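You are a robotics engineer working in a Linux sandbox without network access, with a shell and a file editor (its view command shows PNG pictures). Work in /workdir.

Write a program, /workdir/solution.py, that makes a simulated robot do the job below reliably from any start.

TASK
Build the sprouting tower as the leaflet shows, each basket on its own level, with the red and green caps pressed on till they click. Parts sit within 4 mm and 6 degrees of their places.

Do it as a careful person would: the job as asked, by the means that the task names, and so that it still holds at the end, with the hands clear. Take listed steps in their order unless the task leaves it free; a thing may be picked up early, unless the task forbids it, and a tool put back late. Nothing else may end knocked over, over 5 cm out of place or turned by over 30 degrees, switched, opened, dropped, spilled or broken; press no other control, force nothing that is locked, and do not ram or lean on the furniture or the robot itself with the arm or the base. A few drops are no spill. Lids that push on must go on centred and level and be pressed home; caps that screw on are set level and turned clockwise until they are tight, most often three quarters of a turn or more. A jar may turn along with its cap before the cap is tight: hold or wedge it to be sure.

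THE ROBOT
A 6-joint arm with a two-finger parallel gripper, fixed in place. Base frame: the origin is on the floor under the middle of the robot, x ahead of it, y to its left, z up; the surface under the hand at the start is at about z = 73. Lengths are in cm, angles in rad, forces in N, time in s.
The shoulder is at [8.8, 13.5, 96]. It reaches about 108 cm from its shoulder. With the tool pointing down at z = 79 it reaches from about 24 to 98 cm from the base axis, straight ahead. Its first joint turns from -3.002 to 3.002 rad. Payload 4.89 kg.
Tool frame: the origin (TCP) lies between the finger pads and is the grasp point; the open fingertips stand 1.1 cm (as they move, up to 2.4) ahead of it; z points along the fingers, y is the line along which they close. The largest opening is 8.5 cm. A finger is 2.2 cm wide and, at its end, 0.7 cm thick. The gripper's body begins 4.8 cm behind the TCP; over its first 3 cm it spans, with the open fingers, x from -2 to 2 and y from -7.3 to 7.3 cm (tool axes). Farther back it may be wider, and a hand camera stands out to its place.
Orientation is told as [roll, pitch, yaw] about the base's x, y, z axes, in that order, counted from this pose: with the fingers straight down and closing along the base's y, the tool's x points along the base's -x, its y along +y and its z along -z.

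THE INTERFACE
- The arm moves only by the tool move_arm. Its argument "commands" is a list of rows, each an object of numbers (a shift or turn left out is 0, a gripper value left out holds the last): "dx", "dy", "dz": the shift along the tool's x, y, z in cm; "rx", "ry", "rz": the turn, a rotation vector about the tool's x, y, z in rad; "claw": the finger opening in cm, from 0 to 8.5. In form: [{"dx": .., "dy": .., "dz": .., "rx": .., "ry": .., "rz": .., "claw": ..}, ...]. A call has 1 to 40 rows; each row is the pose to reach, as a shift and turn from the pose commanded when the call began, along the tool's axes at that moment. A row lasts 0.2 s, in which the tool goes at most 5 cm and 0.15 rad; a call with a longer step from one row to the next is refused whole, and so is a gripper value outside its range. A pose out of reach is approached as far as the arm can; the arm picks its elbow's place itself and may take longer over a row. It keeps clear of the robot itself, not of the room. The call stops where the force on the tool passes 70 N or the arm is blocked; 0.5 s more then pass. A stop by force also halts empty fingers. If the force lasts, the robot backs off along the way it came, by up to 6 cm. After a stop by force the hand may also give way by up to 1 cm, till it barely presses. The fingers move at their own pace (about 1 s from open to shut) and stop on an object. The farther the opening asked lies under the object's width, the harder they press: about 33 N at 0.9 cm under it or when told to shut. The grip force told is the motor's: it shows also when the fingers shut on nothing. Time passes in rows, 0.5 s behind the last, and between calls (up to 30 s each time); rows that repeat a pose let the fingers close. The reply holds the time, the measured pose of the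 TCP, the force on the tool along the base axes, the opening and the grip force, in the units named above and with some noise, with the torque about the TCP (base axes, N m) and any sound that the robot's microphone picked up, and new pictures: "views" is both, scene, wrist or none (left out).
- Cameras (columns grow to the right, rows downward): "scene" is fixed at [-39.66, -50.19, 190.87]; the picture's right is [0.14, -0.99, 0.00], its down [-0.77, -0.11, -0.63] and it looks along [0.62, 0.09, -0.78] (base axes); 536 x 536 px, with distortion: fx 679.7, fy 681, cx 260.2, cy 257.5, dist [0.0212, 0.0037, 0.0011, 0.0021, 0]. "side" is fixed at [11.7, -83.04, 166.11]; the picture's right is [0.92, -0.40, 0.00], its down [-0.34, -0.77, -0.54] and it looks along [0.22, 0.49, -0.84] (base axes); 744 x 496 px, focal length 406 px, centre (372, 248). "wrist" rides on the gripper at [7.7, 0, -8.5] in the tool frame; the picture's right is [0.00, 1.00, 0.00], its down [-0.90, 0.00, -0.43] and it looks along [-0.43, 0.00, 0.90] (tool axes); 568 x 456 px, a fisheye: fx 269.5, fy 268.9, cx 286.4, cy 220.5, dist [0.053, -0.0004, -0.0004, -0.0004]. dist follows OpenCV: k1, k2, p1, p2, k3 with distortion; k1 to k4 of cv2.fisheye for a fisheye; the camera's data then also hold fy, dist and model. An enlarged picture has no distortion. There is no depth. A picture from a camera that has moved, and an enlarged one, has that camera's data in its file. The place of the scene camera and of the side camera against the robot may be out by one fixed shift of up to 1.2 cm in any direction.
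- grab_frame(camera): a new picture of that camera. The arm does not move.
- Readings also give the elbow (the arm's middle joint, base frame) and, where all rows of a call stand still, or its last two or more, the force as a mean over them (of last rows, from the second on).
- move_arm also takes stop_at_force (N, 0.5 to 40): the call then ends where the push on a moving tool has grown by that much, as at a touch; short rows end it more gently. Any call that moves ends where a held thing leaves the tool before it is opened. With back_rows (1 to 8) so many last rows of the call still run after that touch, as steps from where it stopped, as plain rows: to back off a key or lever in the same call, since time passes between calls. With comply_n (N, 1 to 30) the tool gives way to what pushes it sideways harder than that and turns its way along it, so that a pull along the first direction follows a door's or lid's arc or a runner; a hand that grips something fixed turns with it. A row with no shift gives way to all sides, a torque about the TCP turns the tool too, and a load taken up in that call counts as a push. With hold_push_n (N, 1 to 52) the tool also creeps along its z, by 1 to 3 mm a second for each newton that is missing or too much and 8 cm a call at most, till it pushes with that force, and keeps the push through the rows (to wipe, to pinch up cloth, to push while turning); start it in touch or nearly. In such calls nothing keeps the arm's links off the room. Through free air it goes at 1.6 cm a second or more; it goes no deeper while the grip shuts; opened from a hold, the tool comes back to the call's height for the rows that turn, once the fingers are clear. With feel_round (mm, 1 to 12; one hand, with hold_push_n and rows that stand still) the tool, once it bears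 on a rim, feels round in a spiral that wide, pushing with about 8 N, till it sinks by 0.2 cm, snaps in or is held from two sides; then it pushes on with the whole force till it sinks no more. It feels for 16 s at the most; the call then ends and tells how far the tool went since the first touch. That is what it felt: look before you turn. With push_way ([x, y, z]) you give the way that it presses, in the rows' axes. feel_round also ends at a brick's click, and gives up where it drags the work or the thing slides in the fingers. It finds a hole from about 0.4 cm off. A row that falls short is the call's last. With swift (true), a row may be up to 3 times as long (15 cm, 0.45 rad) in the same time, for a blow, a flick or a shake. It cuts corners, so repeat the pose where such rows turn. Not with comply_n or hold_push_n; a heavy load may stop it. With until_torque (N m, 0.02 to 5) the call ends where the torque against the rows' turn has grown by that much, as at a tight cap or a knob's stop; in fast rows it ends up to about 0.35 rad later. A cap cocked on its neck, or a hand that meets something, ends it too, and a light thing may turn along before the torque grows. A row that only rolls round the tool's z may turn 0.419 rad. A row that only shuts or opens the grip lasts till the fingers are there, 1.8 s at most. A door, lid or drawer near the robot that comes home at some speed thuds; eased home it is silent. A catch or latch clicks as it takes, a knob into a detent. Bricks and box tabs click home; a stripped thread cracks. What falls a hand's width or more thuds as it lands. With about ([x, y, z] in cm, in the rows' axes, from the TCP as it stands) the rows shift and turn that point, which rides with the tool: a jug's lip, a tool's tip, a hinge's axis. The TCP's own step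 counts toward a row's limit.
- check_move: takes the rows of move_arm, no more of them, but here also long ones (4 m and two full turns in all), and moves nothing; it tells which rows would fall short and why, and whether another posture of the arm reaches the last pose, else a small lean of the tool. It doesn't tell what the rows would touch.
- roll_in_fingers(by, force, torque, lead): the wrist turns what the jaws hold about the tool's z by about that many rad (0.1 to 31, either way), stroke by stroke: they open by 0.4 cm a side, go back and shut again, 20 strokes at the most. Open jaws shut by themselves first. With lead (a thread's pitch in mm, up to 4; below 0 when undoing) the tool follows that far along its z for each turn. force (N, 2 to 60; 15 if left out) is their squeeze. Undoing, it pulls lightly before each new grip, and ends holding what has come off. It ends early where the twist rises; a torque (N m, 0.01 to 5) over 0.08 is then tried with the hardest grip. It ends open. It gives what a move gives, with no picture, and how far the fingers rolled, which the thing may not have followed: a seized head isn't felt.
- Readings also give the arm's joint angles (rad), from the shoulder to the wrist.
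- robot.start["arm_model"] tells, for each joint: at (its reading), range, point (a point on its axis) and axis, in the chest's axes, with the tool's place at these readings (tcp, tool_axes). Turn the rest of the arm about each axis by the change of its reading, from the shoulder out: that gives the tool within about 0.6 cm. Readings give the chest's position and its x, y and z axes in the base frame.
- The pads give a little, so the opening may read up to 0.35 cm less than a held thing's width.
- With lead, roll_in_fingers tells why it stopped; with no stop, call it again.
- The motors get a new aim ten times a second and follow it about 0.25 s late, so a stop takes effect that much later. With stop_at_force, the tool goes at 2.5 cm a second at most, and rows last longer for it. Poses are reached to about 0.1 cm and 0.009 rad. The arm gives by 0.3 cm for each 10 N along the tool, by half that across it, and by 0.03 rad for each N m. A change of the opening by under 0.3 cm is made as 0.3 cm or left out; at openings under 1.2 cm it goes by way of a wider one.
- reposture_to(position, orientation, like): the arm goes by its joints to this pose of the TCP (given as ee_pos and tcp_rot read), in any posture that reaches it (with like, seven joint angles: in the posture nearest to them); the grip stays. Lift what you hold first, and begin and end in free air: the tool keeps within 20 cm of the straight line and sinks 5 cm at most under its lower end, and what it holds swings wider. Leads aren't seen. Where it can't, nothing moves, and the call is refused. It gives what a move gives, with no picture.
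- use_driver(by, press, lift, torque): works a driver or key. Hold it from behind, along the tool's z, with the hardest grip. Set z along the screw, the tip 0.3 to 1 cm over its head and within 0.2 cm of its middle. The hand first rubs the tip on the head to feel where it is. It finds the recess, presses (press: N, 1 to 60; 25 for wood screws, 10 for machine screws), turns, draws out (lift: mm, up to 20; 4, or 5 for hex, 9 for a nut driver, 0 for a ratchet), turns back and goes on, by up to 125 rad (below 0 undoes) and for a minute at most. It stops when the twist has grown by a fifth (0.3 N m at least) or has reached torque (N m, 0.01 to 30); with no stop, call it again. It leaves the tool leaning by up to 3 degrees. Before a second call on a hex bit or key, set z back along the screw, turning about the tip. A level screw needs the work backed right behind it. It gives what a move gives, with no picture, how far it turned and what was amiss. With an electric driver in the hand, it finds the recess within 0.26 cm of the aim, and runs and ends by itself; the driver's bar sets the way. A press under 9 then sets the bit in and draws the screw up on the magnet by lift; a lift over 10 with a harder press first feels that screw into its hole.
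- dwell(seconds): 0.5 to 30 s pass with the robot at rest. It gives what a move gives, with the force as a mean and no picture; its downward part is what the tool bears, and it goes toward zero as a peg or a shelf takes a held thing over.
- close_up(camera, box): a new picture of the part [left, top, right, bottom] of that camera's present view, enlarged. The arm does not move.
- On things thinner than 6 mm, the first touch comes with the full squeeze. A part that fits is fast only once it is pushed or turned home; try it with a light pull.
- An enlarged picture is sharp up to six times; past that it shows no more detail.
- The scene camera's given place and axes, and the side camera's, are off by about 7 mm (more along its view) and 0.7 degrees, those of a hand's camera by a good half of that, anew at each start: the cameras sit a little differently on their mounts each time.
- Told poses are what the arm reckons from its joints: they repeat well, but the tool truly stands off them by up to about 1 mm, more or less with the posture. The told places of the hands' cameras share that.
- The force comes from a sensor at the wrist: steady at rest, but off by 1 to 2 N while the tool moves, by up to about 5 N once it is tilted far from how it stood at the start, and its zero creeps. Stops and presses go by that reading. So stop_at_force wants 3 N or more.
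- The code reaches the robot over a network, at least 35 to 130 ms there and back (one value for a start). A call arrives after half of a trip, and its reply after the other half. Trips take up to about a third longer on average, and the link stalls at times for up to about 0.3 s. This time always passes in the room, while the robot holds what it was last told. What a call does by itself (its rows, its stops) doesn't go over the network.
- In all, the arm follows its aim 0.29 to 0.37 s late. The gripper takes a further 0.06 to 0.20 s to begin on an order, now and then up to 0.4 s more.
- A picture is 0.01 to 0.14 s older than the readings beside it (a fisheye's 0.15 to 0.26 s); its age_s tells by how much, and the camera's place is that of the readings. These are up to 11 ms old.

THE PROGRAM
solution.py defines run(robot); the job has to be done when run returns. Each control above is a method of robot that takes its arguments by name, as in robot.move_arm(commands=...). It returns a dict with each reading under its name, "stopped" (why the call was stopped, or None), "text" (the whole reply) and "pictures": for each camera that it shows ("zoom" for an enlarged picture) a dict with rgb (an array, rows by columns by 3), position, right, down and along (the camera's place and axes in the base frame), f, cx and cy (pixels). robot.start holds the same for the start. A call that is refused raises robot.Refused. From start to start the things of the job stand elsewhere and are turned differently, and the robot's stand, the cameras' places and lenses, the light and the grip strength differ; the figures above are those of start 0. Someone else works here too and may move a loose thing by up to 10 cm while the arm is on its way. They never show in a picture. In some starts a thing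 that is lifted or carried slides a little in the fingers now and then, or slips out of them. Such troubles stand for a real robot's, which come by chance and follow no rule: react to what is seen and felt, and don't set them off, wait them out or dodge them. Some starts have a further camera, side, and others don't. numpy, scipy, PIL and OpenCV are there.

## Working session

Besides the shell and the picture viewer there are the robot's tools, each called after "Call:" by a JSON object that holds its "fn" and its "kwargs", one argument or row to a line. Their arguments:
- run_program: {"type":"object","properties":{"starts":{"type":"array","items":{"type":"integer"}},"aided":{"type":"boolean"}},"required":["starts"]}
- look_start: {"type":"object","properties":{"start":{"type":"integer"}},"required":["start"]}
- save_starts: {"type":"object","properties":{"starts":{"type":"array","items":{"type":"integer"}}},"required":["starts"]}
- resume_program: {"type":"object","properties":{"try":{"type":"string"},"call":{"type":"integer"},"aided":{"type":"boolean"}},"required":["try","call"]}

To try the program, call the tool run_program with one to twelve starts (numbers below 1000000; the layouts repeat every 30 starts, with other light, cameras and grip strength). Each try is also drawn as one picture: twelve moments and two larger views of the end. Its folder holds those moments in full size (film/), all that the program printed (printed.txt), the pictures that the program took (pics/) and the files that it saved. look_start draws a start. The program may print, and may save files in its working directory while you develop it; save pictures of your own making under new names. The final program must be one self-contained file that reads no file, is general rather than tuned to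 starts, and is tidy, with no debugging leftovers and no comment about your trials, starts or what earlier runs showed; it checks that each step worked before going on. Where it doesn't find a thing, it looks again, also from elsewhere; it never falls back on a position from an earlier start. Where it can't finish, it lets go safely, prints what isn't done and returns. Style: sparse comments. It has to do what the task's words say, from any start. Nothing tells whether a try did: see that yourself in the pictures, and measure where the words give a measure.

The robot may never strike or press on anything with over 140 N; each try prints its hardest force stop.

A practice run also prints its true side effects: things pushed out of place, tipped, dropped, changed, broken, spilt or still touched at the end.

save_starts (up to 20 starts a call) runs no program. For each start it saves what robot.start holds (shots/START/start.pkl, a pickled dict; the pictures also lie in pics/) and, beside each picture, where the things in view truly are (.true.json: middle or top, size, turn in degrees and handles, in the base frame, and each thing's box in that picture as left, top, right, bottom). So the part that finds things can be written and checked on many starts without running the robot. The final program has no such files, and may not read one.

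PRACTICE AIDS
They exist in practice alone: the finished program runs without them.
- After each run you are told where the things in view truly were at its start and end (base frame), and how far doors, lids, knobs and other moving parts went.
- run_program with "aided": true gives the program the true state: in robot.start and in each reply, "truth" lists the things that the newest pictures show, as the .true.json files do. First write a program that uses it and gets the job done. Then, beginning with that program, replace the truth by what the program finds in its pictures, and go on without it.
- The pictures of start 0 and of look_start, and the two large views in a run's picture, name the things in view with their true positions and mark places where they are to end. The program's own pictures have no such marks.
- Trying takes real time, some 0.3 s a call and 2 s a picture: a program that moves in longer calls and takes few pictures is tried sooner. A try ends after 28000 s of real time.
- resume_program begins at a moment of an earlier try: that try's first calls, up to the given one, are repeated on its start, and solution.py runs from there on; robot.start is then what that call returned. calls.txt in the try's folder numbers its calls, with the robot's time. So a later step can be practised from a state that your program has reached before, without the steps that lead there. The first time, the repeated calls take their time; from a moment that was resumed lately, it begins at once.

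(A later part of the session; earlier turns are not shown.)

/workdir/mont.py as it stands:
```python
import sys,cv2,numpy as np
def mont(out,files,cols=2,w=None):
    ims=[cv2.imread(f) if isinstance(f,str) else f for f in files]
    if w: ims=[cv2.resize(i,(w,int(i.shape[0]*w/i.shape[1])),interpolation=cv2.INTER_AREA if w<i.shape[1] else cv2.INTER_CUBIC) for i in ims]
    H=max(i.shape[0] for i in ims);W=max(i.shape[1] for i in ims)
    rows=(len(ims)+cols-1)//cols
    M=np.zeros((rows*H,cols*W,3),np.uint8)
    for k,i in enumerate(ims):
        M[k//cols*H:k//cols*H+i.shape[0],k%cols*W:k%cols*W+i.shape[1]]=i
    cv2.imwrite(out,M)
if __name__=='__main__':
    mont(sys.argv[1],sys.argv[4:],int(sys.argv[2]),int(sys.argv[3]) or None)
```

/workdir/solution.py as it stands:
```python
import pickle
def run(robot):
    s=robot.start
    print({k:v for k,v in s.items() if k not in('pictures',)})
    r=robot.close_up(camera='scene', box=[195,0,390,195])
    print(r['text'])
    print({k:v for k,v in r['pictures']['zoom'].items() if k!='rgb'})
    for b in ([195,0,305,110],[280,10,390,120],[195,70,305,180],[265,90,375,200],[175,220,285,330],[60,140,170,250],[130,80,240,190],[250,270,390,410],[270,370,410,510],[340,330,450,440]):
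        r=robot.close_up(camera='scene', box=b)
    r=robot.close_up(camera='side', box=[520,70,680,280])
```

View /workdir/tmp/a.png

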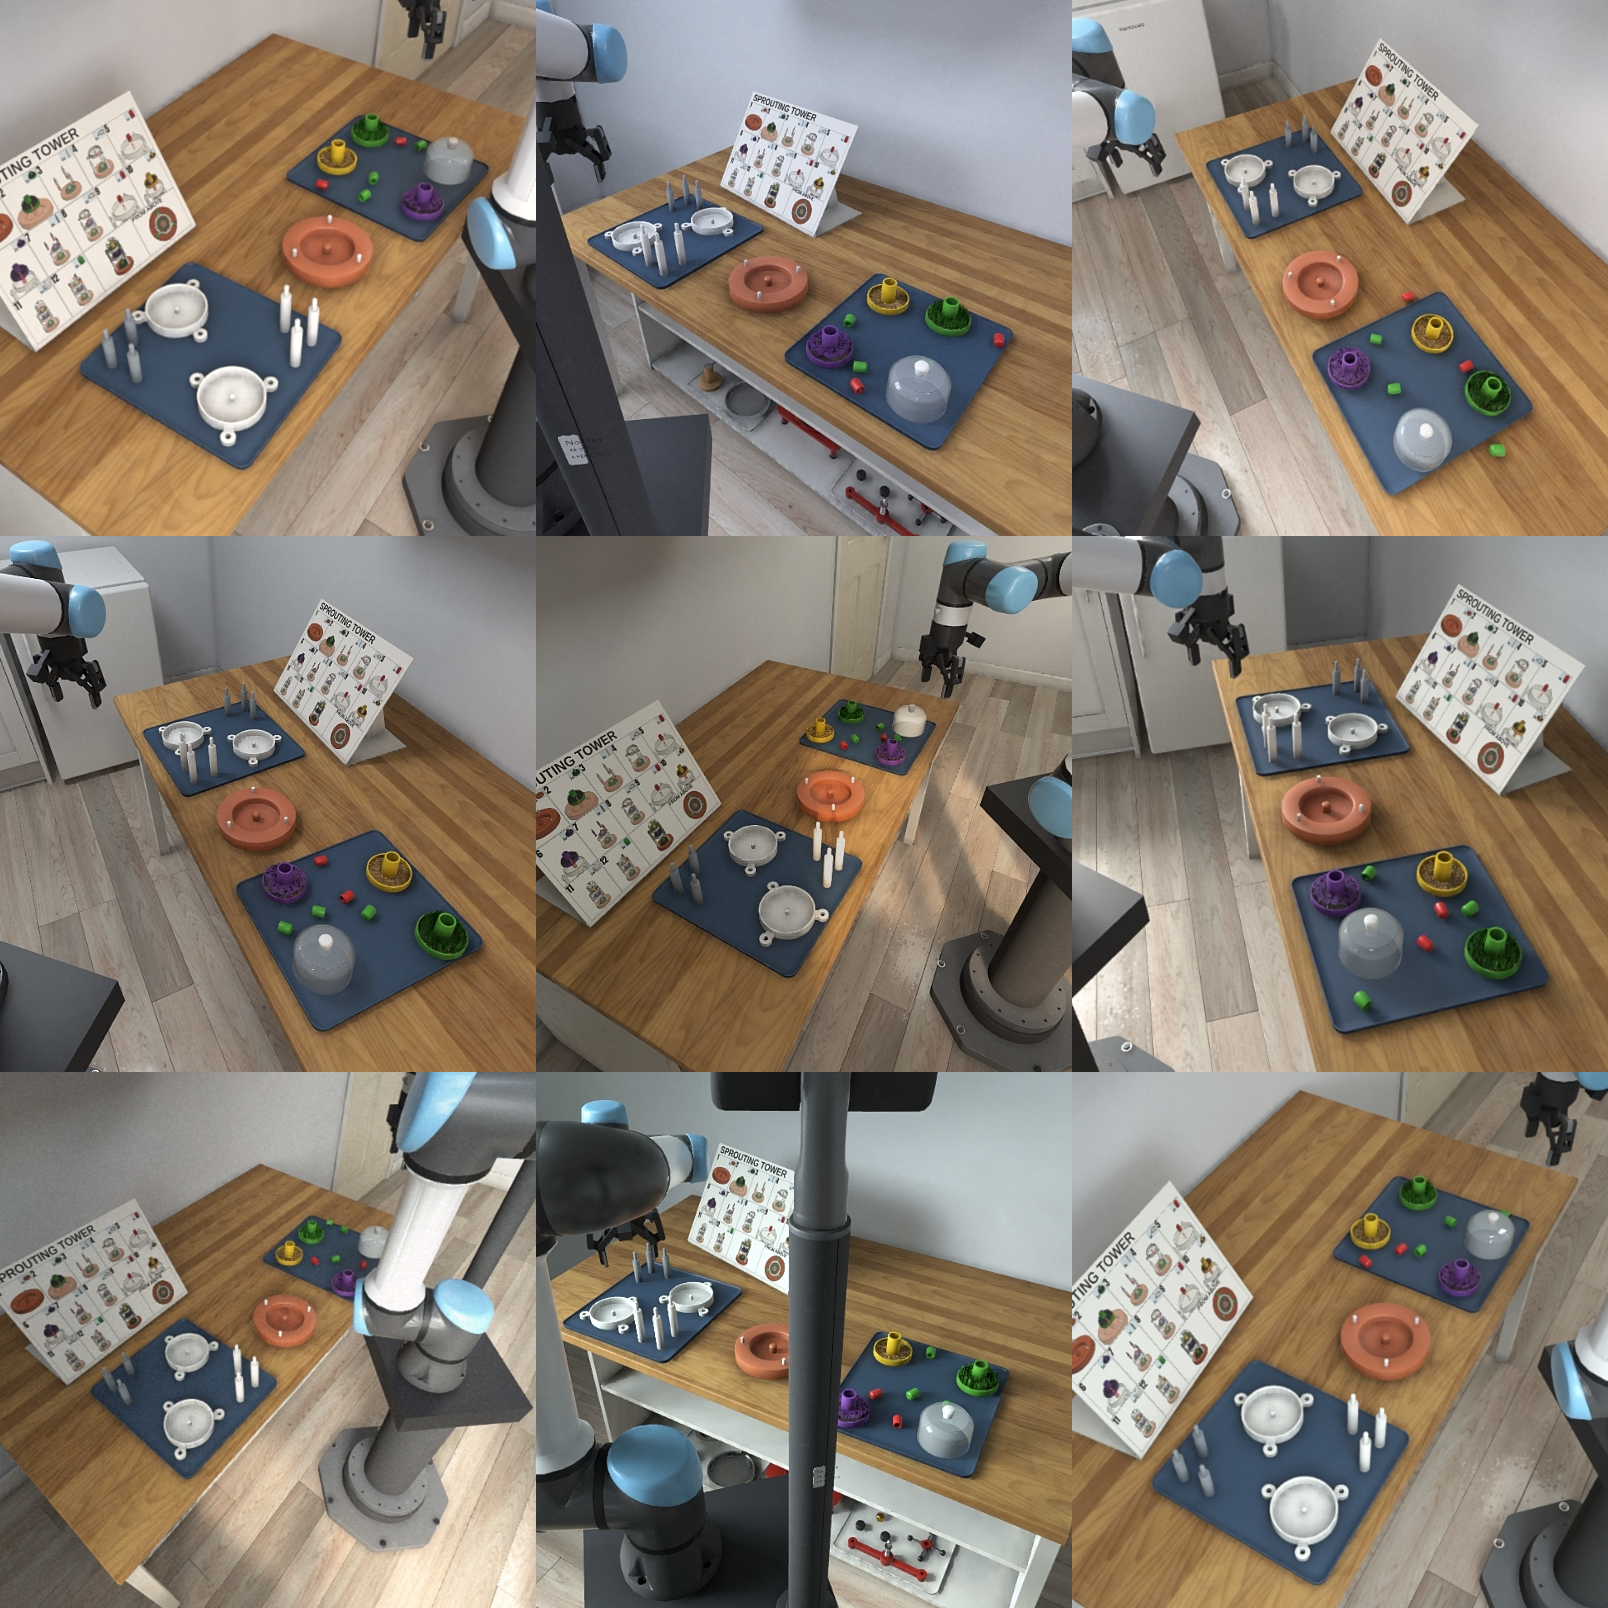

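View /workdir/tmp/b.png

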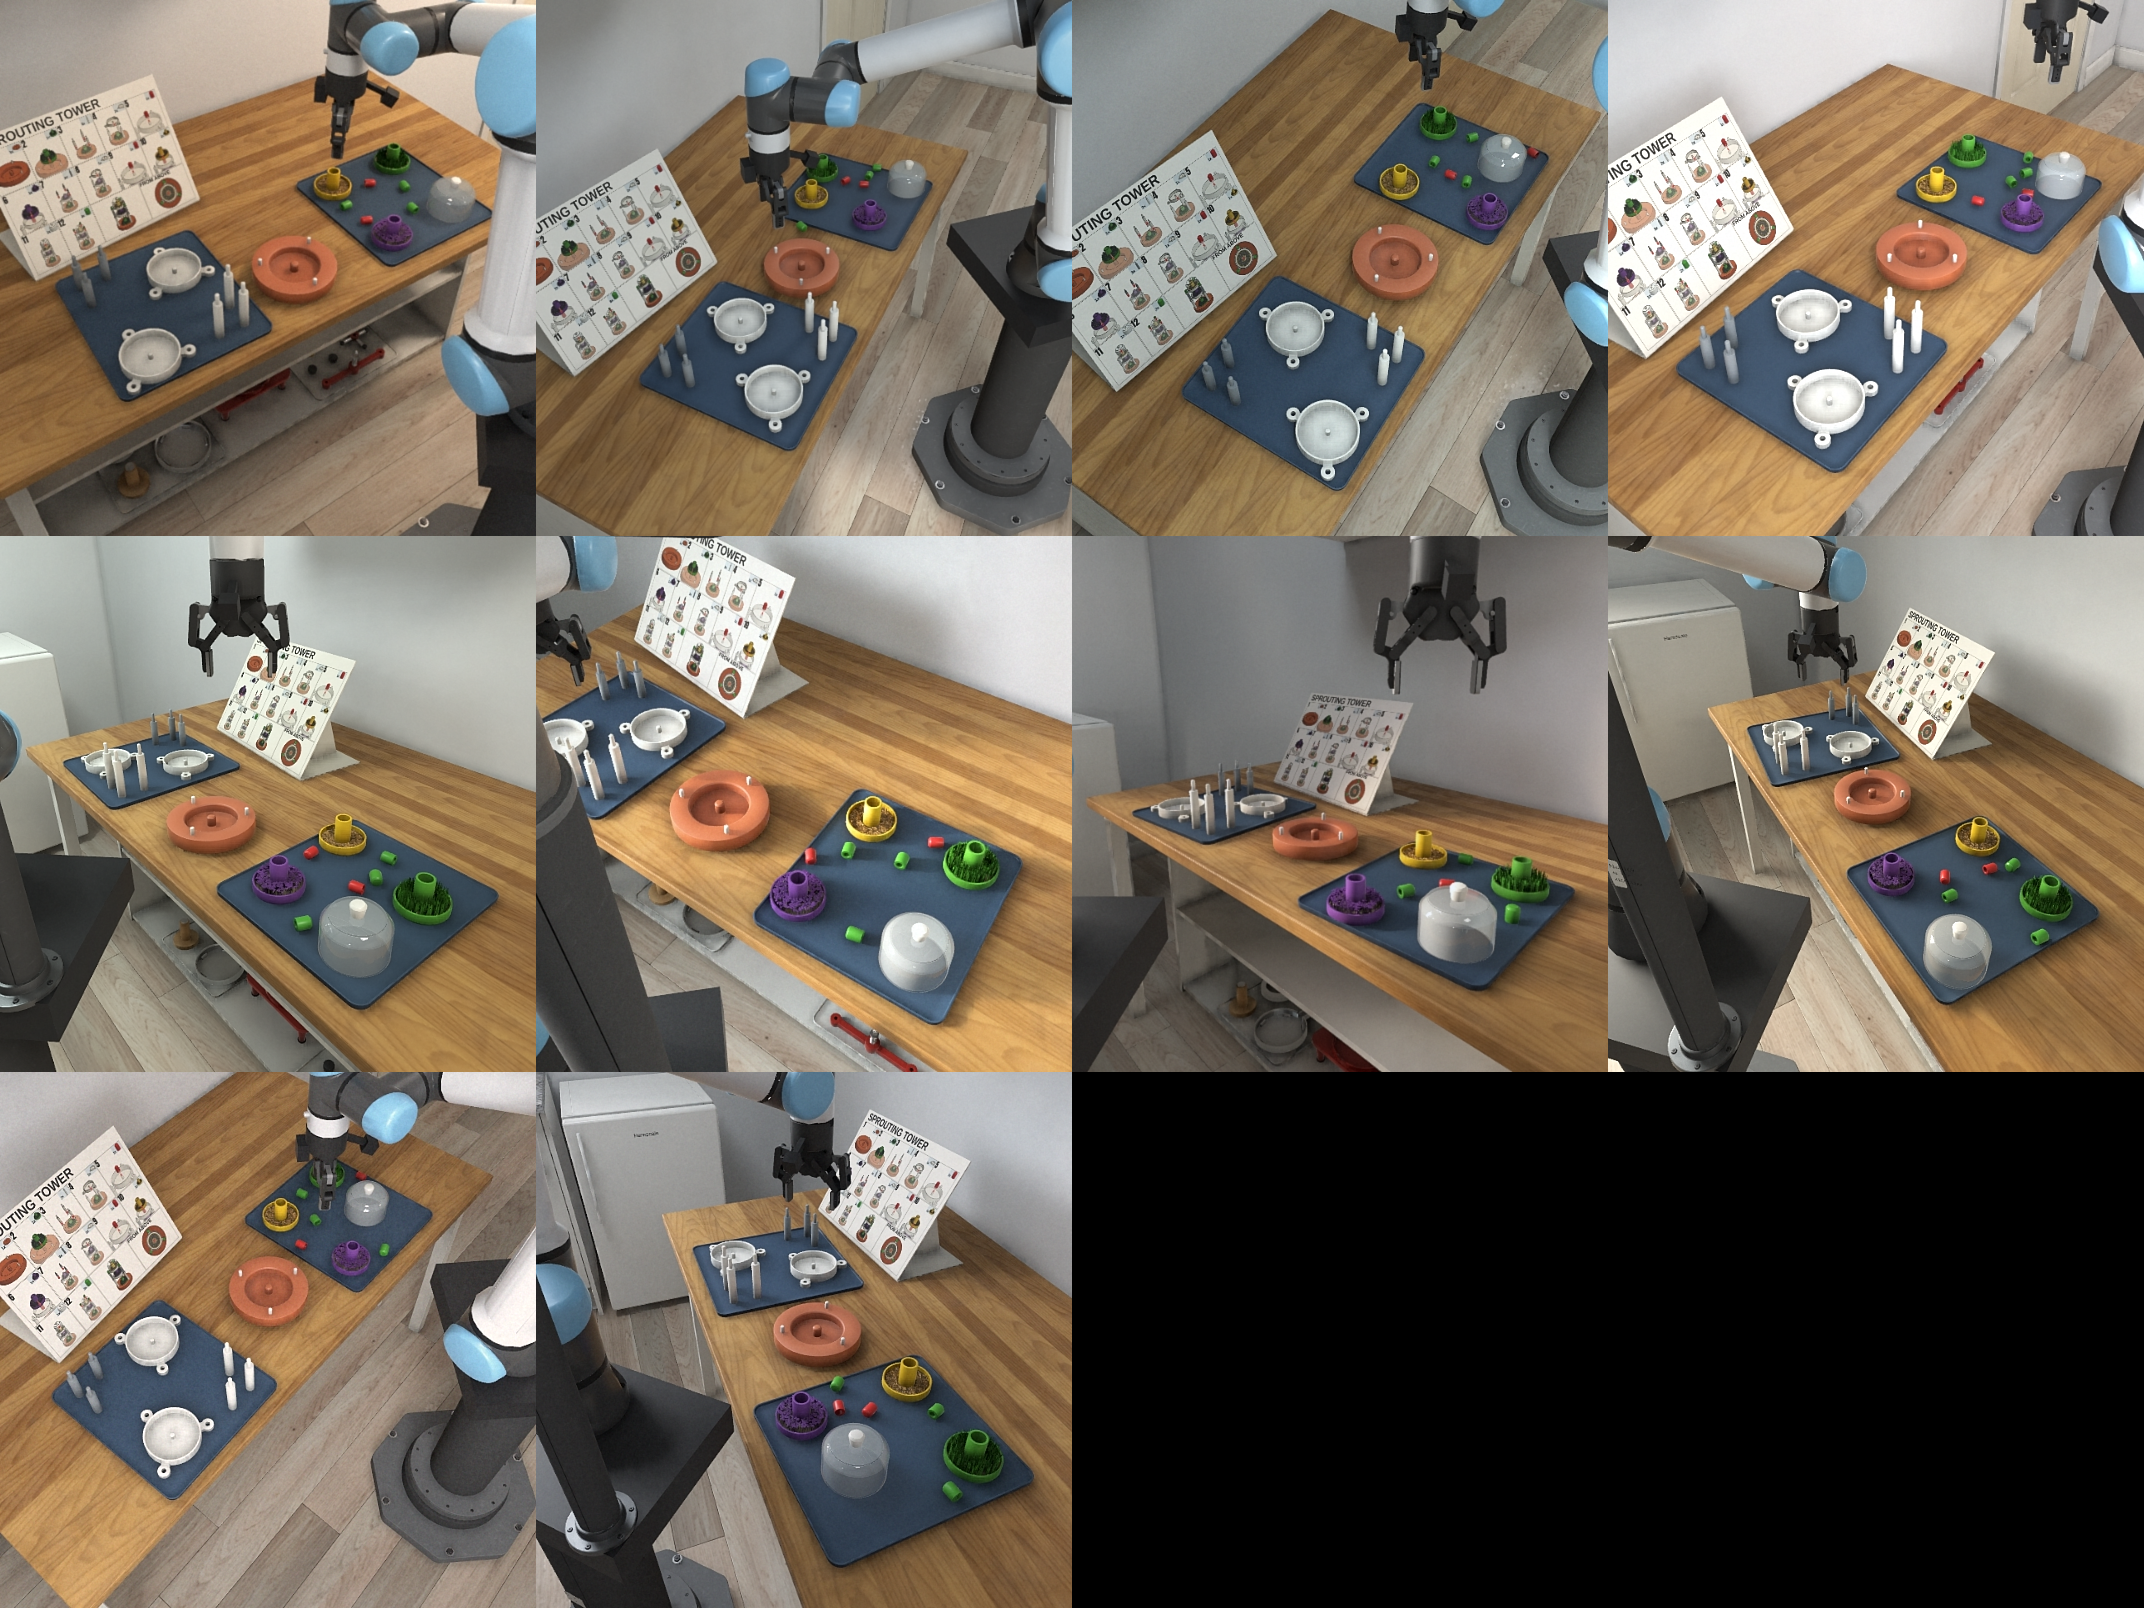

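```bash
cd /workdir; cat > tr2.py <<'E'
import json,glob,pickle,sys,numpy as np
from scipy.spatial.transform import Rotation as Ro
np.set_printoptions(precision=4,suppress=True,linewidth=200)
for s in range(20):
    d=pickle.load(open(f'shots/{s}/start.pkl','rb'))
    seen={}
    for f in sorted(glob.glob(f'shots/{s}/pics/*.true.json')):
        for t in json.load(open(f))['things']:
            seen[(t['name'],tuple(t['centre']))]=t
    T=list(seen.values())
    g=lambda n:[t for t in T if n in t['name']]
    dd=lambda t:round(np.hypot(t['centre'][0]-6,t['centre'][1]))
    am=d['arm_model'];R=np.array(am['tool_axes']).T;p=np.array(am['tcp'])+[0,0,96]
    w=d['pictures']['wrist']
    print(s,'base',g('base')[0]['centre'],g('base')[0]['foot_top_z'],'short',[dd(t) for t in g('short')],'dish',[dd(t) for t in g('dish')],'long',[dd(t) for t in g('long')],'bask',[dd(t) for t in g('basket')],'dome',[dd(t) for t in g('dome')],'caps',[(dd(t),t['tilt']) for t in g('cap')],'yaw',g('long')[0]['yaw'],set(t['tilt'] for t in T if 'cap' not in t['name']),len(T))
    print('     ',R.T@(w['position']-p),R.T@w['right'],R.T@w['along'],w['f'],w['cx'],w['cy'],w['dist'])
E
python3 tr2.py; python3 mont.py tmp/a.png 4 0 shots/{1,2,3,4,5,6,7,8,9,10,11,12}/pics/000_wrist.png
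```

```text
0 base [46.5, -30.9, 75.3] [73.0, 77.7] short [84, 79, 81] dish [65, 70] long [49, 54, 52] bask [75, 51, 67] dome [52] caps [(65, 90), (62, 90), (62, 90)] yaw -133.0 {0} 16
      [ 7.7308 -0.0108 -8.3885] [0.0023 1.     0.0007] [-0.4299  0.0004  0.9029] 269.5 286.4 220.5 [ 0.053  -0.0004 -0.0004 -0.0004]
1 base [44.3, -20.9, 75.3] [73.0, 77.7] short [81, 77, 77] dish [63, 69] long [46, 50, 50] bask [62, 35, 58] dome [43] caps [(54, 90), (56, 90), (48, 90)] yaw -133.0 {0} 16
      [ 7.7083 -0.0225 -8.4115] [0.     1.     0.0012] [-0.4312 -0.0011  0.9023] 269.5 286.4 220.5 [ 0.053  -0.0004 -0.0004 -0.0004]
2 base [54.6, -32.6, 75.3] [73.0, 77.7] short [92, 88, 88] dish [74, 80] long [57, 62, 61] bask [76, 51, 71] dome [58] caps [(50, 90), (80, 90), (60, 90)] yaw -136.0 {0} 16
      [ 7.7608 -0.0168 -8.3493] [0.0002 1.     0.0001] [-0.4304  0.0001  0.9026] 269.5 286.4 220.5 [ 0.053  -0.0004 -0.0004 -0.0004]
3 base [53.5, -34.4, 75.3] [73.0, 77.7] short [97, 93, 94] dish [78, 83] long [63, 68, 66] bask [81, 55, 75] dome [66] caps [(79, 90), (75, 90), (81, 90)] yaw -134.0 {0} 16
      [ 7.7102 -0.0079 -8.3816] [-0.0006  1.     -0.0007] [-0.4307  0.0004  0.9025] 269.5 286.4 220.5 [ 0.053  -0.0004 -0.0004 -0.0004]
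4 base [61.8, -28.5, 75.3] [73.0, 77.7] short [100, 95, 96] dish [81, 85] long [65, 70, 68] bask [79, 57, 77] dome [57] caps [(66, 90), (66, 90), (68, 90)] yaw -132.0 {0} 16
      [ 7.7041 -0.0214 -8.3854] [0.0006 1.     0.0007] [-0.4297 -0.0005  0.903 ] 269.5 286.4 220.5 [ 0.053  -0.0004 -0.0004 -0.0004]
5 base [52.1, -35.5, 75.3] [73.0, 77.7] short [89, 84, 86] dish [68, 75] long [54, 59, 57] bask [77, 53, 76] dome [61] caps [(66, 90), (60, 90), (66, 90)] yaw -138.0 {0} 16
      [ 7.7109 -0.0228 -8.3792] [0.0009 1.     0.0014] [-0.4307 -0.0009  0.9025] 269.5 286.4 220.5 [ 0.053  -0.0004 -0.0004 -0.0004]
6 base [54.8, -33.5, 75.3] [73.0, 77.7] short [94, 90, 91] dish [75, 80] long [60, 65, 63] bask [81, 55, 75] dome [61] caps [(73, 90), (70, 90), (78, 90)] yaw -135.0 {0} 16
      [ 7.7142 -0.0402 -8.3861] [-0.0001  1.      0.0001] [-0.4308 -0.0001  0.9025] 269.5 286.4 220.5 [ 0.053  -0.0004 -0.0004 -0.0004]
7 base [37.1, -22.6, 75.3] [73.0, 77.7] short [76, 72, 73] dish [58, 61] long [41, 46, 45] bask [64, 37, 57] dome [53] caps [(51, 90), (44, 90), (49, 90)] yaw -135.0 {0} 16
      [ 7.7008 -0.0249 -8.3892] [-0.0003  1.      0.0016] [-0.4302 -0.0016  0.9027] 269.5 286.4 220.5 [ 0.053  -0.0004 -0.0004 -0.0004]
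8 base [56.4, -28.9, 75.3] [73.0, 77.7] short [95, 91, 91] dish [77, 80] long [60, 64, 64] bask [75, 47, 70] dome [57] caps [(55, 90), (52, 90), (63, 90)] yaw -134.0 {0} 16
      [ 7.7009 -0.0164 -8.3893] [-0.0013  1.      0.0013] [-0.4289 -0.0019  0.9034] 269.5 286.4 220.5 [ 0.053  -0.0004 -0.0004 -0.0004]
9 base [42.8, -34.7, 75.3] [73.0, 77.7] short [81, 76, 78] dish [62, 67] long [47, 51, 49] bask [77, 50, 72] dome [56] caps [(64, 90), (67, 90), (65, 90)] yaw -136.0 {0} 16
      [ 7.6934 -0.0241 -8.3969] [-0.001  1.    -0.   ] [-0.4318 -0.0004  0.902 ] 269.5 286.4 220.5 [ 0.053  -0.0004 -0.0004 -0.0004]
10 base [52.3, -28.2, 75.3] [73.0, 77.7] short [89, 85, 86] dish [69, 75] long [55, 60, 58] bask [77, 51, 72] dome [58] caps [(58, 90), (70, 90), (67, 90)] yaw -136.0 {0} 16
      [ 7.7107 -0.0227 -8.3985] [-0.0001  1.     -0.0002] [-0.432   0.0001  0.9019] 269.5 286.4 220.5 [ 0.053  -0.0004 -0.0004 -0.0004]
11 base [53.2, -24.0, 75.3] [73.0, 77.7] short [82, 78, 79] dish [65, 67] long [48, 52, 52] bask [66, 44, 61] dome [47] caps [(54, 90), (59, 90), (56, 90)] yaw -135.0 {0} 16
      [ 7.7183 -0.0257 -8.4115] [0.0001 1.     0.0005] [-0.4308 -0.0003  0.9024] 269.5 286.4 220.5 [ 0.053  -0.0004 -0.0004 -0.0004]
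12 base [46.7, -26.1, 75.3] [73.0, 77.7] short [81, 77, 77] dish [63, 66] long [46, 51, 50] bask [67, 39, 58] dome [50] caps [(53, 90), (51, 90), (58, 90)] yaw -133.0 {0} 16
      [ 7.7217 -0.0367 -8.3885] [ 0.0017  1.     -0.0005] [-0.4309  0.0012  0.9025] 269.5 286.4 220.5 [ 0.053  -0.0004 -0.0004 -0.0004]
13 base [48.6, -28.3, 75.3] [73.0, 77.7] short [83, 79, 79] dish [65, 68] long [48, 53, 52] bask [68, 43, 62] dome [50] caps [(52, 90), (49, 90), (54, 90)] yaw -133.0 {0} 16
      [ 7.7    -0.0181 -8.41  ] [0.0014 1.     0.0002] [-0.4322  0.0004  0.9018] 269.5 286.4 220.5 [ 0.053  -0.0004 -0.0004 -0.0004]
14 base [36.6, -31.0, 75.3] [73.0, 77.7] short [78, 74, 75] dish [60, 64] long [43, 48, 47] bask [69, 47, 63] dome [57] caps [(55, 90), (60, 90), (50, 90)] yaw -137.0 {0} 16
      [ 7.7117 -0.0157 -8.3985] [-0.0002  1.      0.0007] [-0.4297 -0.0007  0.903 ] 269.5 286.4 220.5 [ 0.053  -0.0004 -0.0004 -0.0004]
15 base [53.6, -23.9, 75.3] [73.0, 77.7] short [90, 86, 86] dish [73, 74] long [55, 59, 59] bask [70, 44, 65] dome [52] caps [(51, 90), (69, 90), (62, 90)] yaw -138.0 {0} 16
      [ 7.7149 -0.0286 -8.3947] [-0.0005  1.     -0.0011] [-0.431   0.0008  0.9024] 269.5 286.4 220.5 [ 0.053  -0.0004 -0.0004 -0.0004]
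16 base [52.2, -40.2, 75.3] [73.0, 77.7] short [87, 83, 85] dish [68, 75] long [54, 59, 56] bask [79, 51, 72] dome [62] caps [(70, 90), (68, 90), (78, 90)] yaw -130.0 {0} 16
      [ 7.7192 -0.002  -8.4108] [0.0006 1.     0.0006] [-0.4305 -0.0004  0.9025] 269.5 286.4 220.5 [ 0.053  -0.0004 -0.0004 -0.0004]
17 base [53.1, -22.7, 75.3] [73.0, 77.7] short [86, 83, 82] dish [70, 70] long [52, 55, 56] bask [66, 40, 61] dome [47] caps [(50, 90), (59, 90), (62, 90)] yaw -142.0 {0} 16
      [ 7.7275 -0.0241 -8.3923] [-0.0004  1.      0.0003] [-0.4306 -0.0004  0.9026] 269.5 286.4 220.5 [ 0.053  -0.0004 -0.0004 -0.0004]
18 base [52.9, -21.4, 75.3] [73.0, 77.7] short [87, 84, 84] dish [70, 73] long [53, 57, 57] bask [64, 40, 61] dome [49] caps [(51, 90), (59, 90), (36, 90)] yaw -134.0 {0} 16
      [ 7.7175 -0.0264 -8.4123] [ 0.0014  1.     -0.0017] [-0.4316  0.0022  0.902 ] 269.5 286.4 220.5 [ 0.053  -0.0004 -0.0004 -0.0004]
19 base [44.9, -24.4, 75.3] [73.0, 77.7] short [78, 74, 74] dish [60, 65] long [43, 47, 47] bask [62, 35, 56] dome [44] caps [(47, 90), (42, 90), (59, 90)] yaw -136.0 {0} 16
      [ 7.7075 -0.009  -8.4223] [-0.0003  1.      0.0013] [-0.4311 -0.0012  0.9023] 269.5 286.4 220.5 [ 0.053  -0.0004 -0.0004 -0.0004]
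```

View /workdir/tmp/a.png

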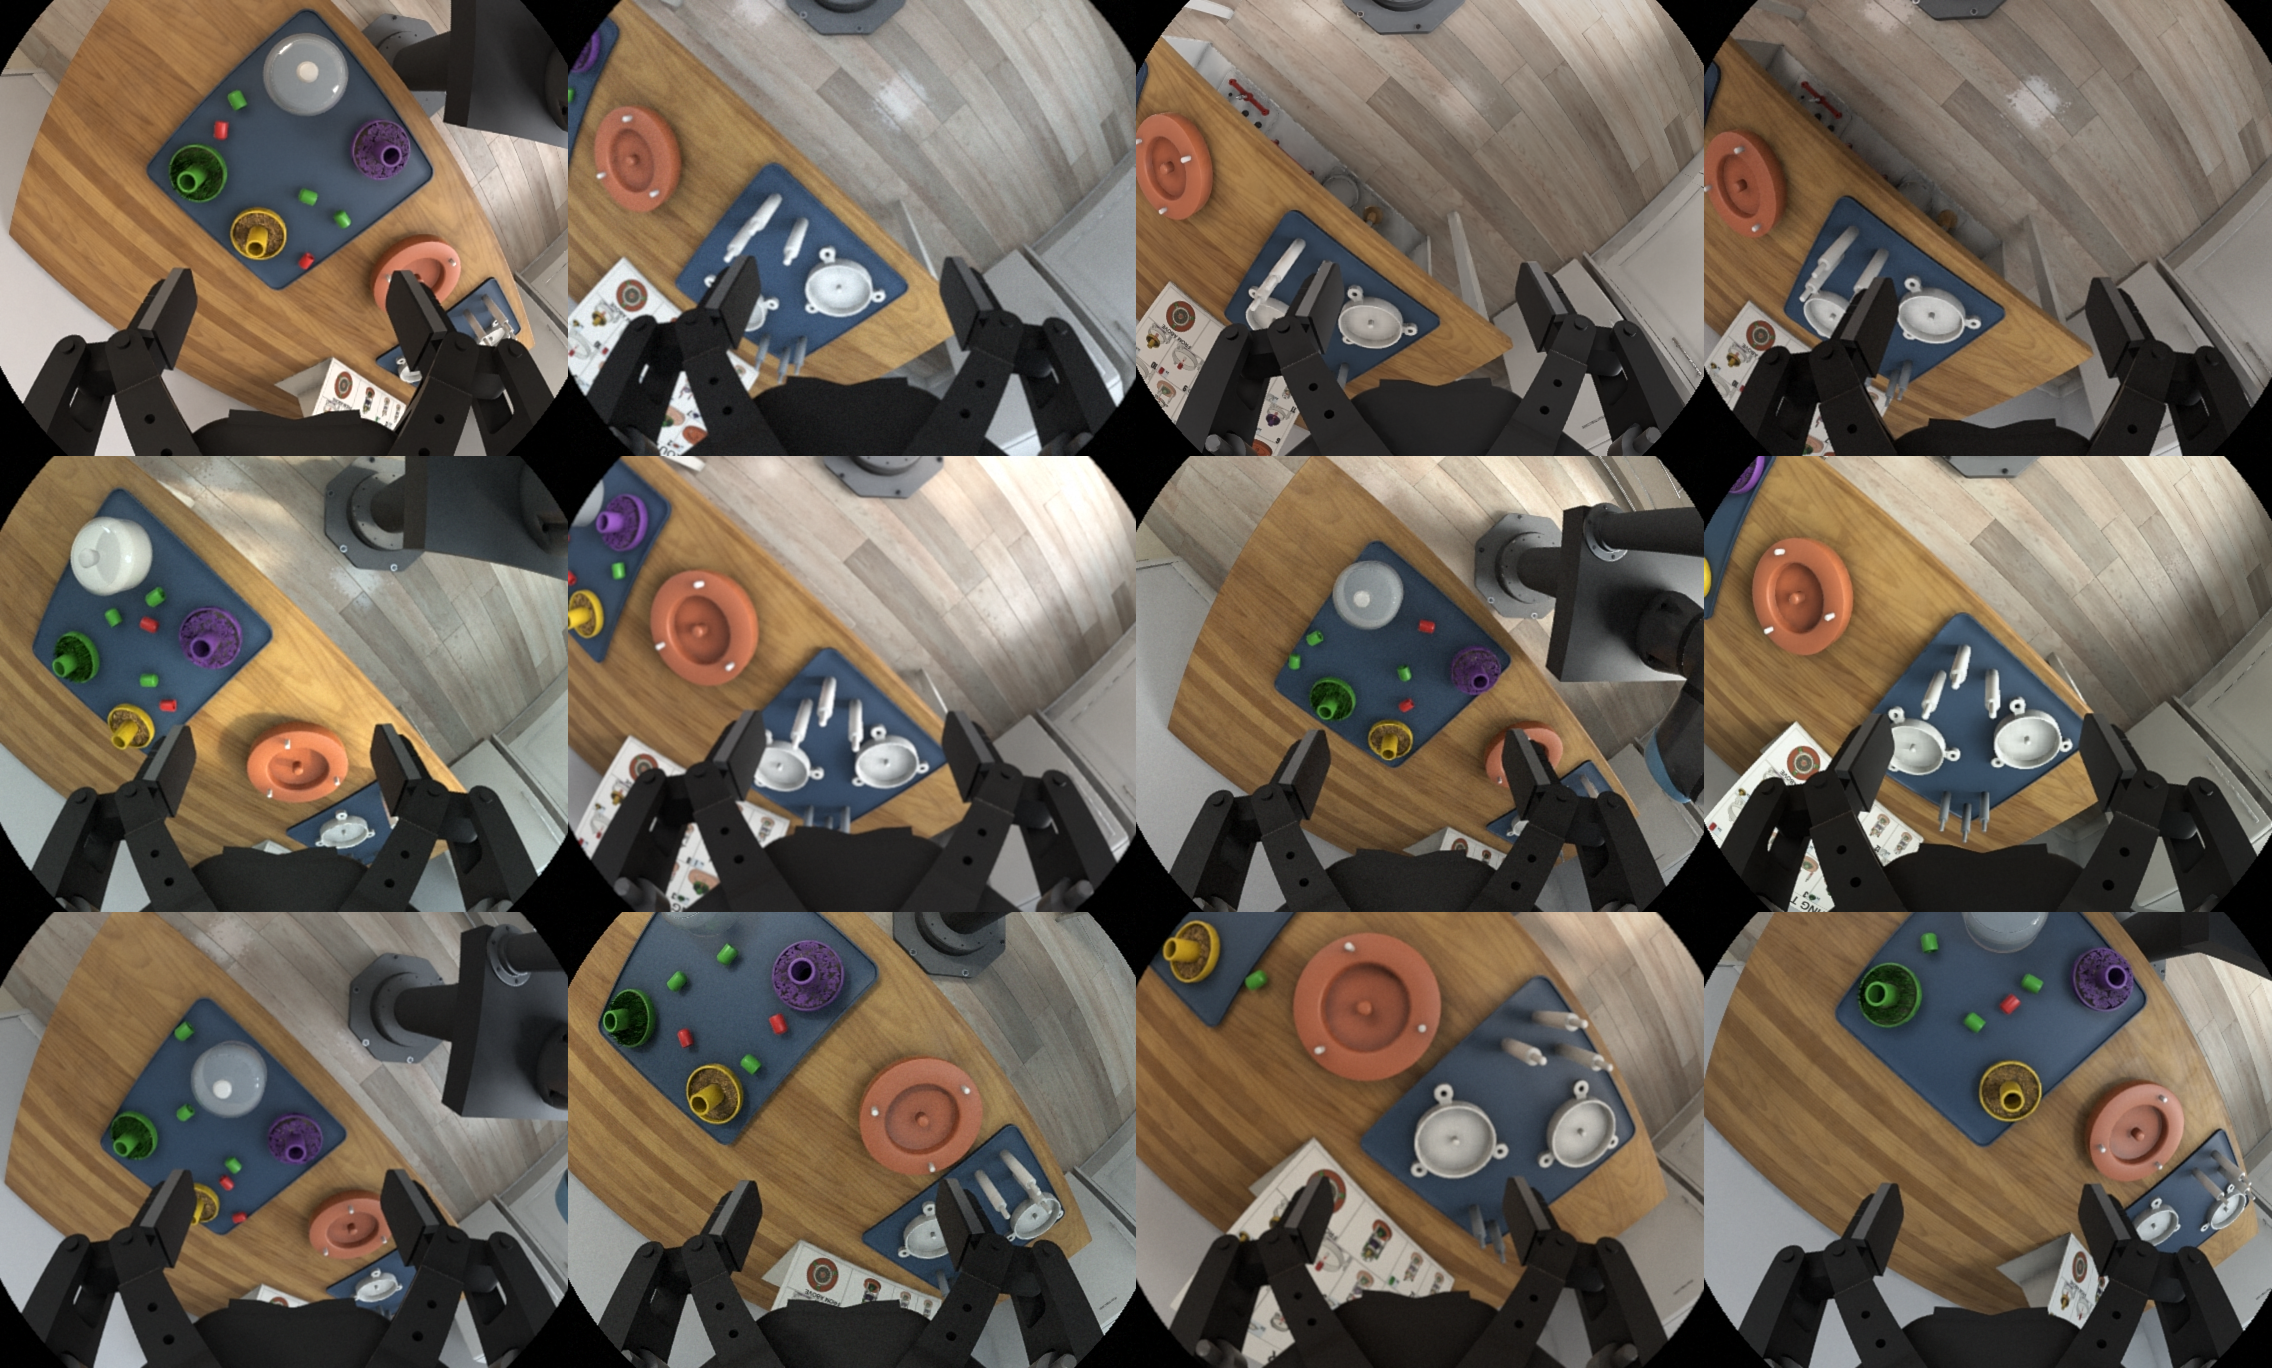

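```bash
cd /workdir; cat > xlib.py <<'E'
import numpy as np, pickle
from scipy.spatial.transform import Rotation as Rot
np.set_printoptions(precision=3,suppress=True,linewidth=200)
DOWN=np.diag([-1.,1,-1])
def rv(v): return Rot.from_rotvec(v).as_matrix()
def log(R): return Rot.from_matrix(R).as_rotvec()
def ori(yaw,tilt=0): return rv([0,0,yaw])@rv([0,-tilt,0])@DOWN
class Arm:
    def __init__(s,robot):
        s.robot=robot; s.take(robot.start); s.saved=[]
    def take(s,r):
        s.r=r; s.p=np.array(r['ee_pos']); s.R=Rot.from_euler('xyz',r['tcp_rot']).as_matrix()@DOWN; return r
    def go(s,p,R=None,claw=None,step=4.,astep=.13,hold=1,views='none',**kw):
        R=s.R if R is None else R
        d=s.R.T@(np.array(p,float)-s.p); w=log(s.R.T@R)
        n=int(max(1,np.ceil(np.linalg.norm(d)/step),np.ceil(np.linalg.norm(w)/astep)))
        rows=[]
        for k in list(range(1,n+1))+[n]*hold:
            row=dict(zip(('dx','dy','dz','rx','ry','rz'),map(float,np.r_[d,w]*k/n)))
            if claw is not None: row['claw']=claw
            rows.append(row)
        r=s.take(s.robot.move_arm(commands=rows,views=views,**kw))
        print('go',np.array(p),'err',s.p-p,log(R.T@s.R),'t',r['time'],'F',r['force'],'w',r['width'],r['finger_force'],r['stopped'])
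        return r
    def shot(s,name,boxes=(),full=True):
        o=dict(name=name,p=s.p,R=s.R,q=s.r['joint angles'],zoom=[])
        if full:
            r=s.robot.grab_frame(camera='wrist'); o['pic']=r['pictures']['wrist']; o['truth']=r.get('truth')
        for b in boxes:
            r=s.robot.close_up(camera='wrist',box=[int(x) for x in b]); o['zoom'].append(r['pictures']['zoom'])
        s.saved.append(o); return o
    def dump(s): pickle.dump(s.saved,open('shots.pkl','wb'))
    def look(s,target,dist,yaw,tilt):
        R=ori(yaw,tilt); al=R@np.array([-.4305,0,.9026]); c=np.array(target)-al*dist
        p=c-R@np.array([7.71,0,-8.39])
        s.go([s.p[0],s.p[1],max(s.p[2],p[2],92)]); s.go([p[0],p[1],max(p[2],92)],R); s.go(p,R)
E
cat > ex1.py <<'E'
def run(robot):
    a=Arm(robot)
    T=robot.start['truth']; g=lambda n:[np.array(t['centre']) for t in T if n in t['name']]
    B=g('base')[0]
    def box(h): return [286-h*1.245,220-h,286+h*1.245,220+h]
    for yaw,tilt,d in [(-0.7,0,26),(0.6,0,26),(1.6,-.2,26),(-0.7,-.44,30),(-2.,0,24),(-3.,-.3,26),(-0.7,.25,26)]:
        a.look(B,d,yaw,tilt); a.shot('base',[box(110)])
        if yaw==1.6: a.go(a.p,ori(0.4))
    print(a.r['text'])
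    for n,k,d,h,views in [('dish',0,22,100,[(0,0),(1.5,-.4),(-.7,0.1)]),('long',0,26,90,[(0,0.2),(-1.2,.2)]),('short',1,26,90,[(0,0.2),(.8,.2)]),('wheatgrass',0,20,85,[(-1,0.2),(-2,-.4)]),('cabbage',0,20,85,[(-1,0.2),(-2,-.4)]),('grain',0,20,85,[(-1,0.2),(-2,-.4)]),('dome',0,22,100,[(-1,0.2),(-2,-.4)]),('siphon',1,20,40,[(-1,0.),(-2,-.4)]),('post cap',0,22,40,[(-1,-0.1),(-2,-.4)])]:
        for yaw,tilt in views:
            a.look(g(n)[k],d,yaw,tilt); a.shot(n,[box(h)])
    a.go(a.p+[0,0,10],ori(-1))
    for w in (6,4,2,1,0):
        a.go(a.p,claw=w,hold=5); a.shot('grip%d'%w)
    print(a.r['text'])
    a.dump()
E
cat xlib.py ex1.py > solution.py
```

```text
(no output)
```

Call:
{"fn": "run_program", "kwargs": {
  "starts": [0],
  "aided": true
}}

```text
start 0: the program ran to its end; ended at 164 s after 142 calls; force stops 0; side effects: none; picture: runs/003_start0/film.png
truly, at the start (base frame, cm): sprouting tower base middle [46.5, -30.9, 75.3], turned 13.0 degrees; wheatgrass basket middle [28.4, -71.6, 76.3], turned 178.0 degrees; long post middle [54.2, -9.8, 79.1], turned -133.0 degrees; long post middle [58.1, -13.6, 79.1], turned -133.0 degrees; long post middle [57.9, -5.8, 79.1], turned -133.0 degrees; sprouting dish middle [70.8, -0.8, 74.6], turned -133.0 degrees; red cabbage basket middle [29.2, -45.2, 76.3], turned 150.0 degrees; short post middle [88.8, -11.0, 78.0], turned -133.0 degrees; short post middle [84.9, -7.2, 78.0], turned -133.0 degrees; short post middle [85.1, -15.0, 78.0], turned -133.0 degrees; sprouting dish middle [72.7, -20.5, 74.6], turned -133.0 degrees; wheat grain basket middle [39.9, -57.7, 76.3], turned -136.0 degrees; clear dome middle [14.1, -51.3, 77.7], turned -61.0 degrees; siphon cap middle [14.3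, -64.4, 74.4], turned 109.0 degrees; siphon cap middle [44.3, -48.5, 73.9], turned 35.0 degrees; post cap middle [9.9, -61.4, 74.5], turned -124.0 degrees
truly, at the end (base frame, cm): sprouting tower base middle [46.5, -30.9, 75.3], turned 13.0 degrees; wheatgrass basket middle [28.4, -71.6, 76.3], turned 178.0 degrees; long post middle [54.2, -9.8, 79.1], turned -133.0 degrees; long post middle [58.1, -13.6, 79.1], turned -133.0 degrees; long post middle [57.9, -5.8, 79.1], turned -133.0 degrees; sprouting dish middle [70.8, -0.8, 74.6], turned -133.0 degrees; red cabbage basket middle [29.2, -45.2, 76.3], turned 150.0 degrees; short post middle [88.8, -11.0, 78.0], turned -133.0 degrees; short post middle [84.9, -7.2, 78.0], turned -133.0 degrees; short post middle [85.1, -15.0, 78.0], turned -133.0 degrees; sprouting dish middle [72.7, -20.5, 74.6], turned -133.0 degrees; wheat grain basket middle [39.9, -57.7, 76.3], turned -136.0 degrees; clear dome middle [14.1, -51.3, 77.7], turned -61.0 degrees; siphon cap middle [14.3, -64.4, 74.4], turned 109.0 degrees; siphon cap middle [44.3, -48.5, 73.9], turned 35.0 degrees; post cap middle [9.9, -61.4, 74.5], turned -124.0 degrees
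 -0.002] t 126.5 F [0.0, 0.1, -0.2] w 8.53 0.1 None
go [ 12.94 -53.88  92.  ] err [ 0.01  0.03 -0.02] [0. 0. 0.] t 127.8 F [-0.6, 0.7, -0.4] w 8.53 0.1 None
go [ 43.814 -47.743  92.   ] err [ 0.016 -0.147 -0.15 ] [0.005 0.003 0.002] t 130.5 F [-0.1, -0.9, 0.2] w 8.53 0.1 None
go [ 43.814 -47.743  83.562] err [-0.004  0.013  0.028] [-0.005  0.003  0.004] t 132.0 F [0.2, -0.1, 0.2] w 8.53 0.1 None
go [ 43.81 -47.73  92.  ] err [0.   0.04 0.02] [ 0.    -0.001 -0.   ] t 133.7 F [0.1, -0.2, 0.1] w 8.53 0.0 None
go [ 43.079 -51.168  92.   ] err [-0.009 -0.052  0.01 ] [ 0.    -0.004  0.   ] t 136.4 F [-0.4, -0.1, -0.1] w 8.53 0.1 None
go [ 43.079 -51.168  83.15 ] err [0.031 0.028 0.01 ] [ 0.001 -0.004 -0.002] t 138.0 F [-0.7, 0.2, -0.6] w 8.53 0.1 None
go [ 43.11 -51.14  92.  ] err [-0.02 -0.01  0.01] [0. 0. 0.] t 139.7 F [-0.6, 0.1, -0.6] w 8.53 0.2 None
go [  9.572 -60.889  92.   ] err [-0.012 -0.011 -0.12 ] [-0.005  0.005 -0.004] t 142.4 F [0.3, -0.5, 0.0] w 8.53 0.1 None
go [  9.572 -60.889  86.086] err [-0.022 -0.051  0.004] [ 0.    -0.004 -0.002] t 143.7 F [0.2, -0.4, 0.1] w 8.53 0.0 None
go [  9.55 -60.94  92.  ] err [-0.01  0.08 -0.01] [0. 0. 0.] t 145.2 F [0.5, -0.9, -0.4] w 8.53 0.0 None
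go [  8.717 -63.986  92.   ] err [ 0.043 -0.014 -0.02 ] [ 0.001 -0.002  0.004] t 147.9 F [-0.6, 0.7, -0.4] w 8.53 0.1 None
go [  8.717 -63.986  85.748] err [0.053 0.016 0.042] [-0.004  0.001 -0.002] t 149.2 F [-0.2, 0.4, -0.7] w 8.53 0.0 None
go [  8.77 -63.97  95.79] err [ 0.01 -0.03  0.04] [-0.     0.002  0.005] t 152.1 F [0.4, -0.6, 0.1] w 8.53 0.1 None
go [  8.78 -64.    95.83] err [0. 0. 0.] [-0.    -0.     0.002] t 154.4 F [0.7, -0.7, 0.1] w 6.03 0.1 None
go [  8.78 -64.    95.83] err [0. 0. 0.] [0. 0. 0.] t 156.8 F [0.7, -0.7, -0.1] w 4.05 0.1 None
go [  8.78 -64.    95.83] err [0. 0. 0.] [0. 0. 0.] t 159.2 F [0.7, -0.7, -0.1] w 2.04 0.1 None
go [  8.78 -64.    95.83] err [0. 0. 0.] [0. 0. 0.] t 161.7 F [0.7, -0.7, 0.0] w 1.04 0.0 None
go [  8.78 -64.    95.83] err [0. 0. 0.] [0. 0. 0.] t 164.1 F [0.6, -0.5, -0.2] w 0.0 24.4 None
time: 164.1
ee_pos: [8.78, -64.0, 95.83]
tcp_rot: [0.0, 0.002, -1.007]
force: [0.6, -0.5, -0.2]
mean force: [0.64, -0.64, -0.04]
wrist_torque: [0.06, 0.1, 0.0]
width: 0.0
finger_force: 24.4
joint angles: [-1.737, 0.4, 0.0, 1.567, 1.965, 1.573, -0.731]
elbow: [3.89, -16.41, 135.19]
joints allow a turn about the tool's z of: [3.665, -2.269]
chest position: [-0.0, 0.01, 95.99]
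chest axes: [[1.0, 0.0, 0.0], [0.0, 1.0, 0.0], [0.0, 0.0, 1.0]]
```

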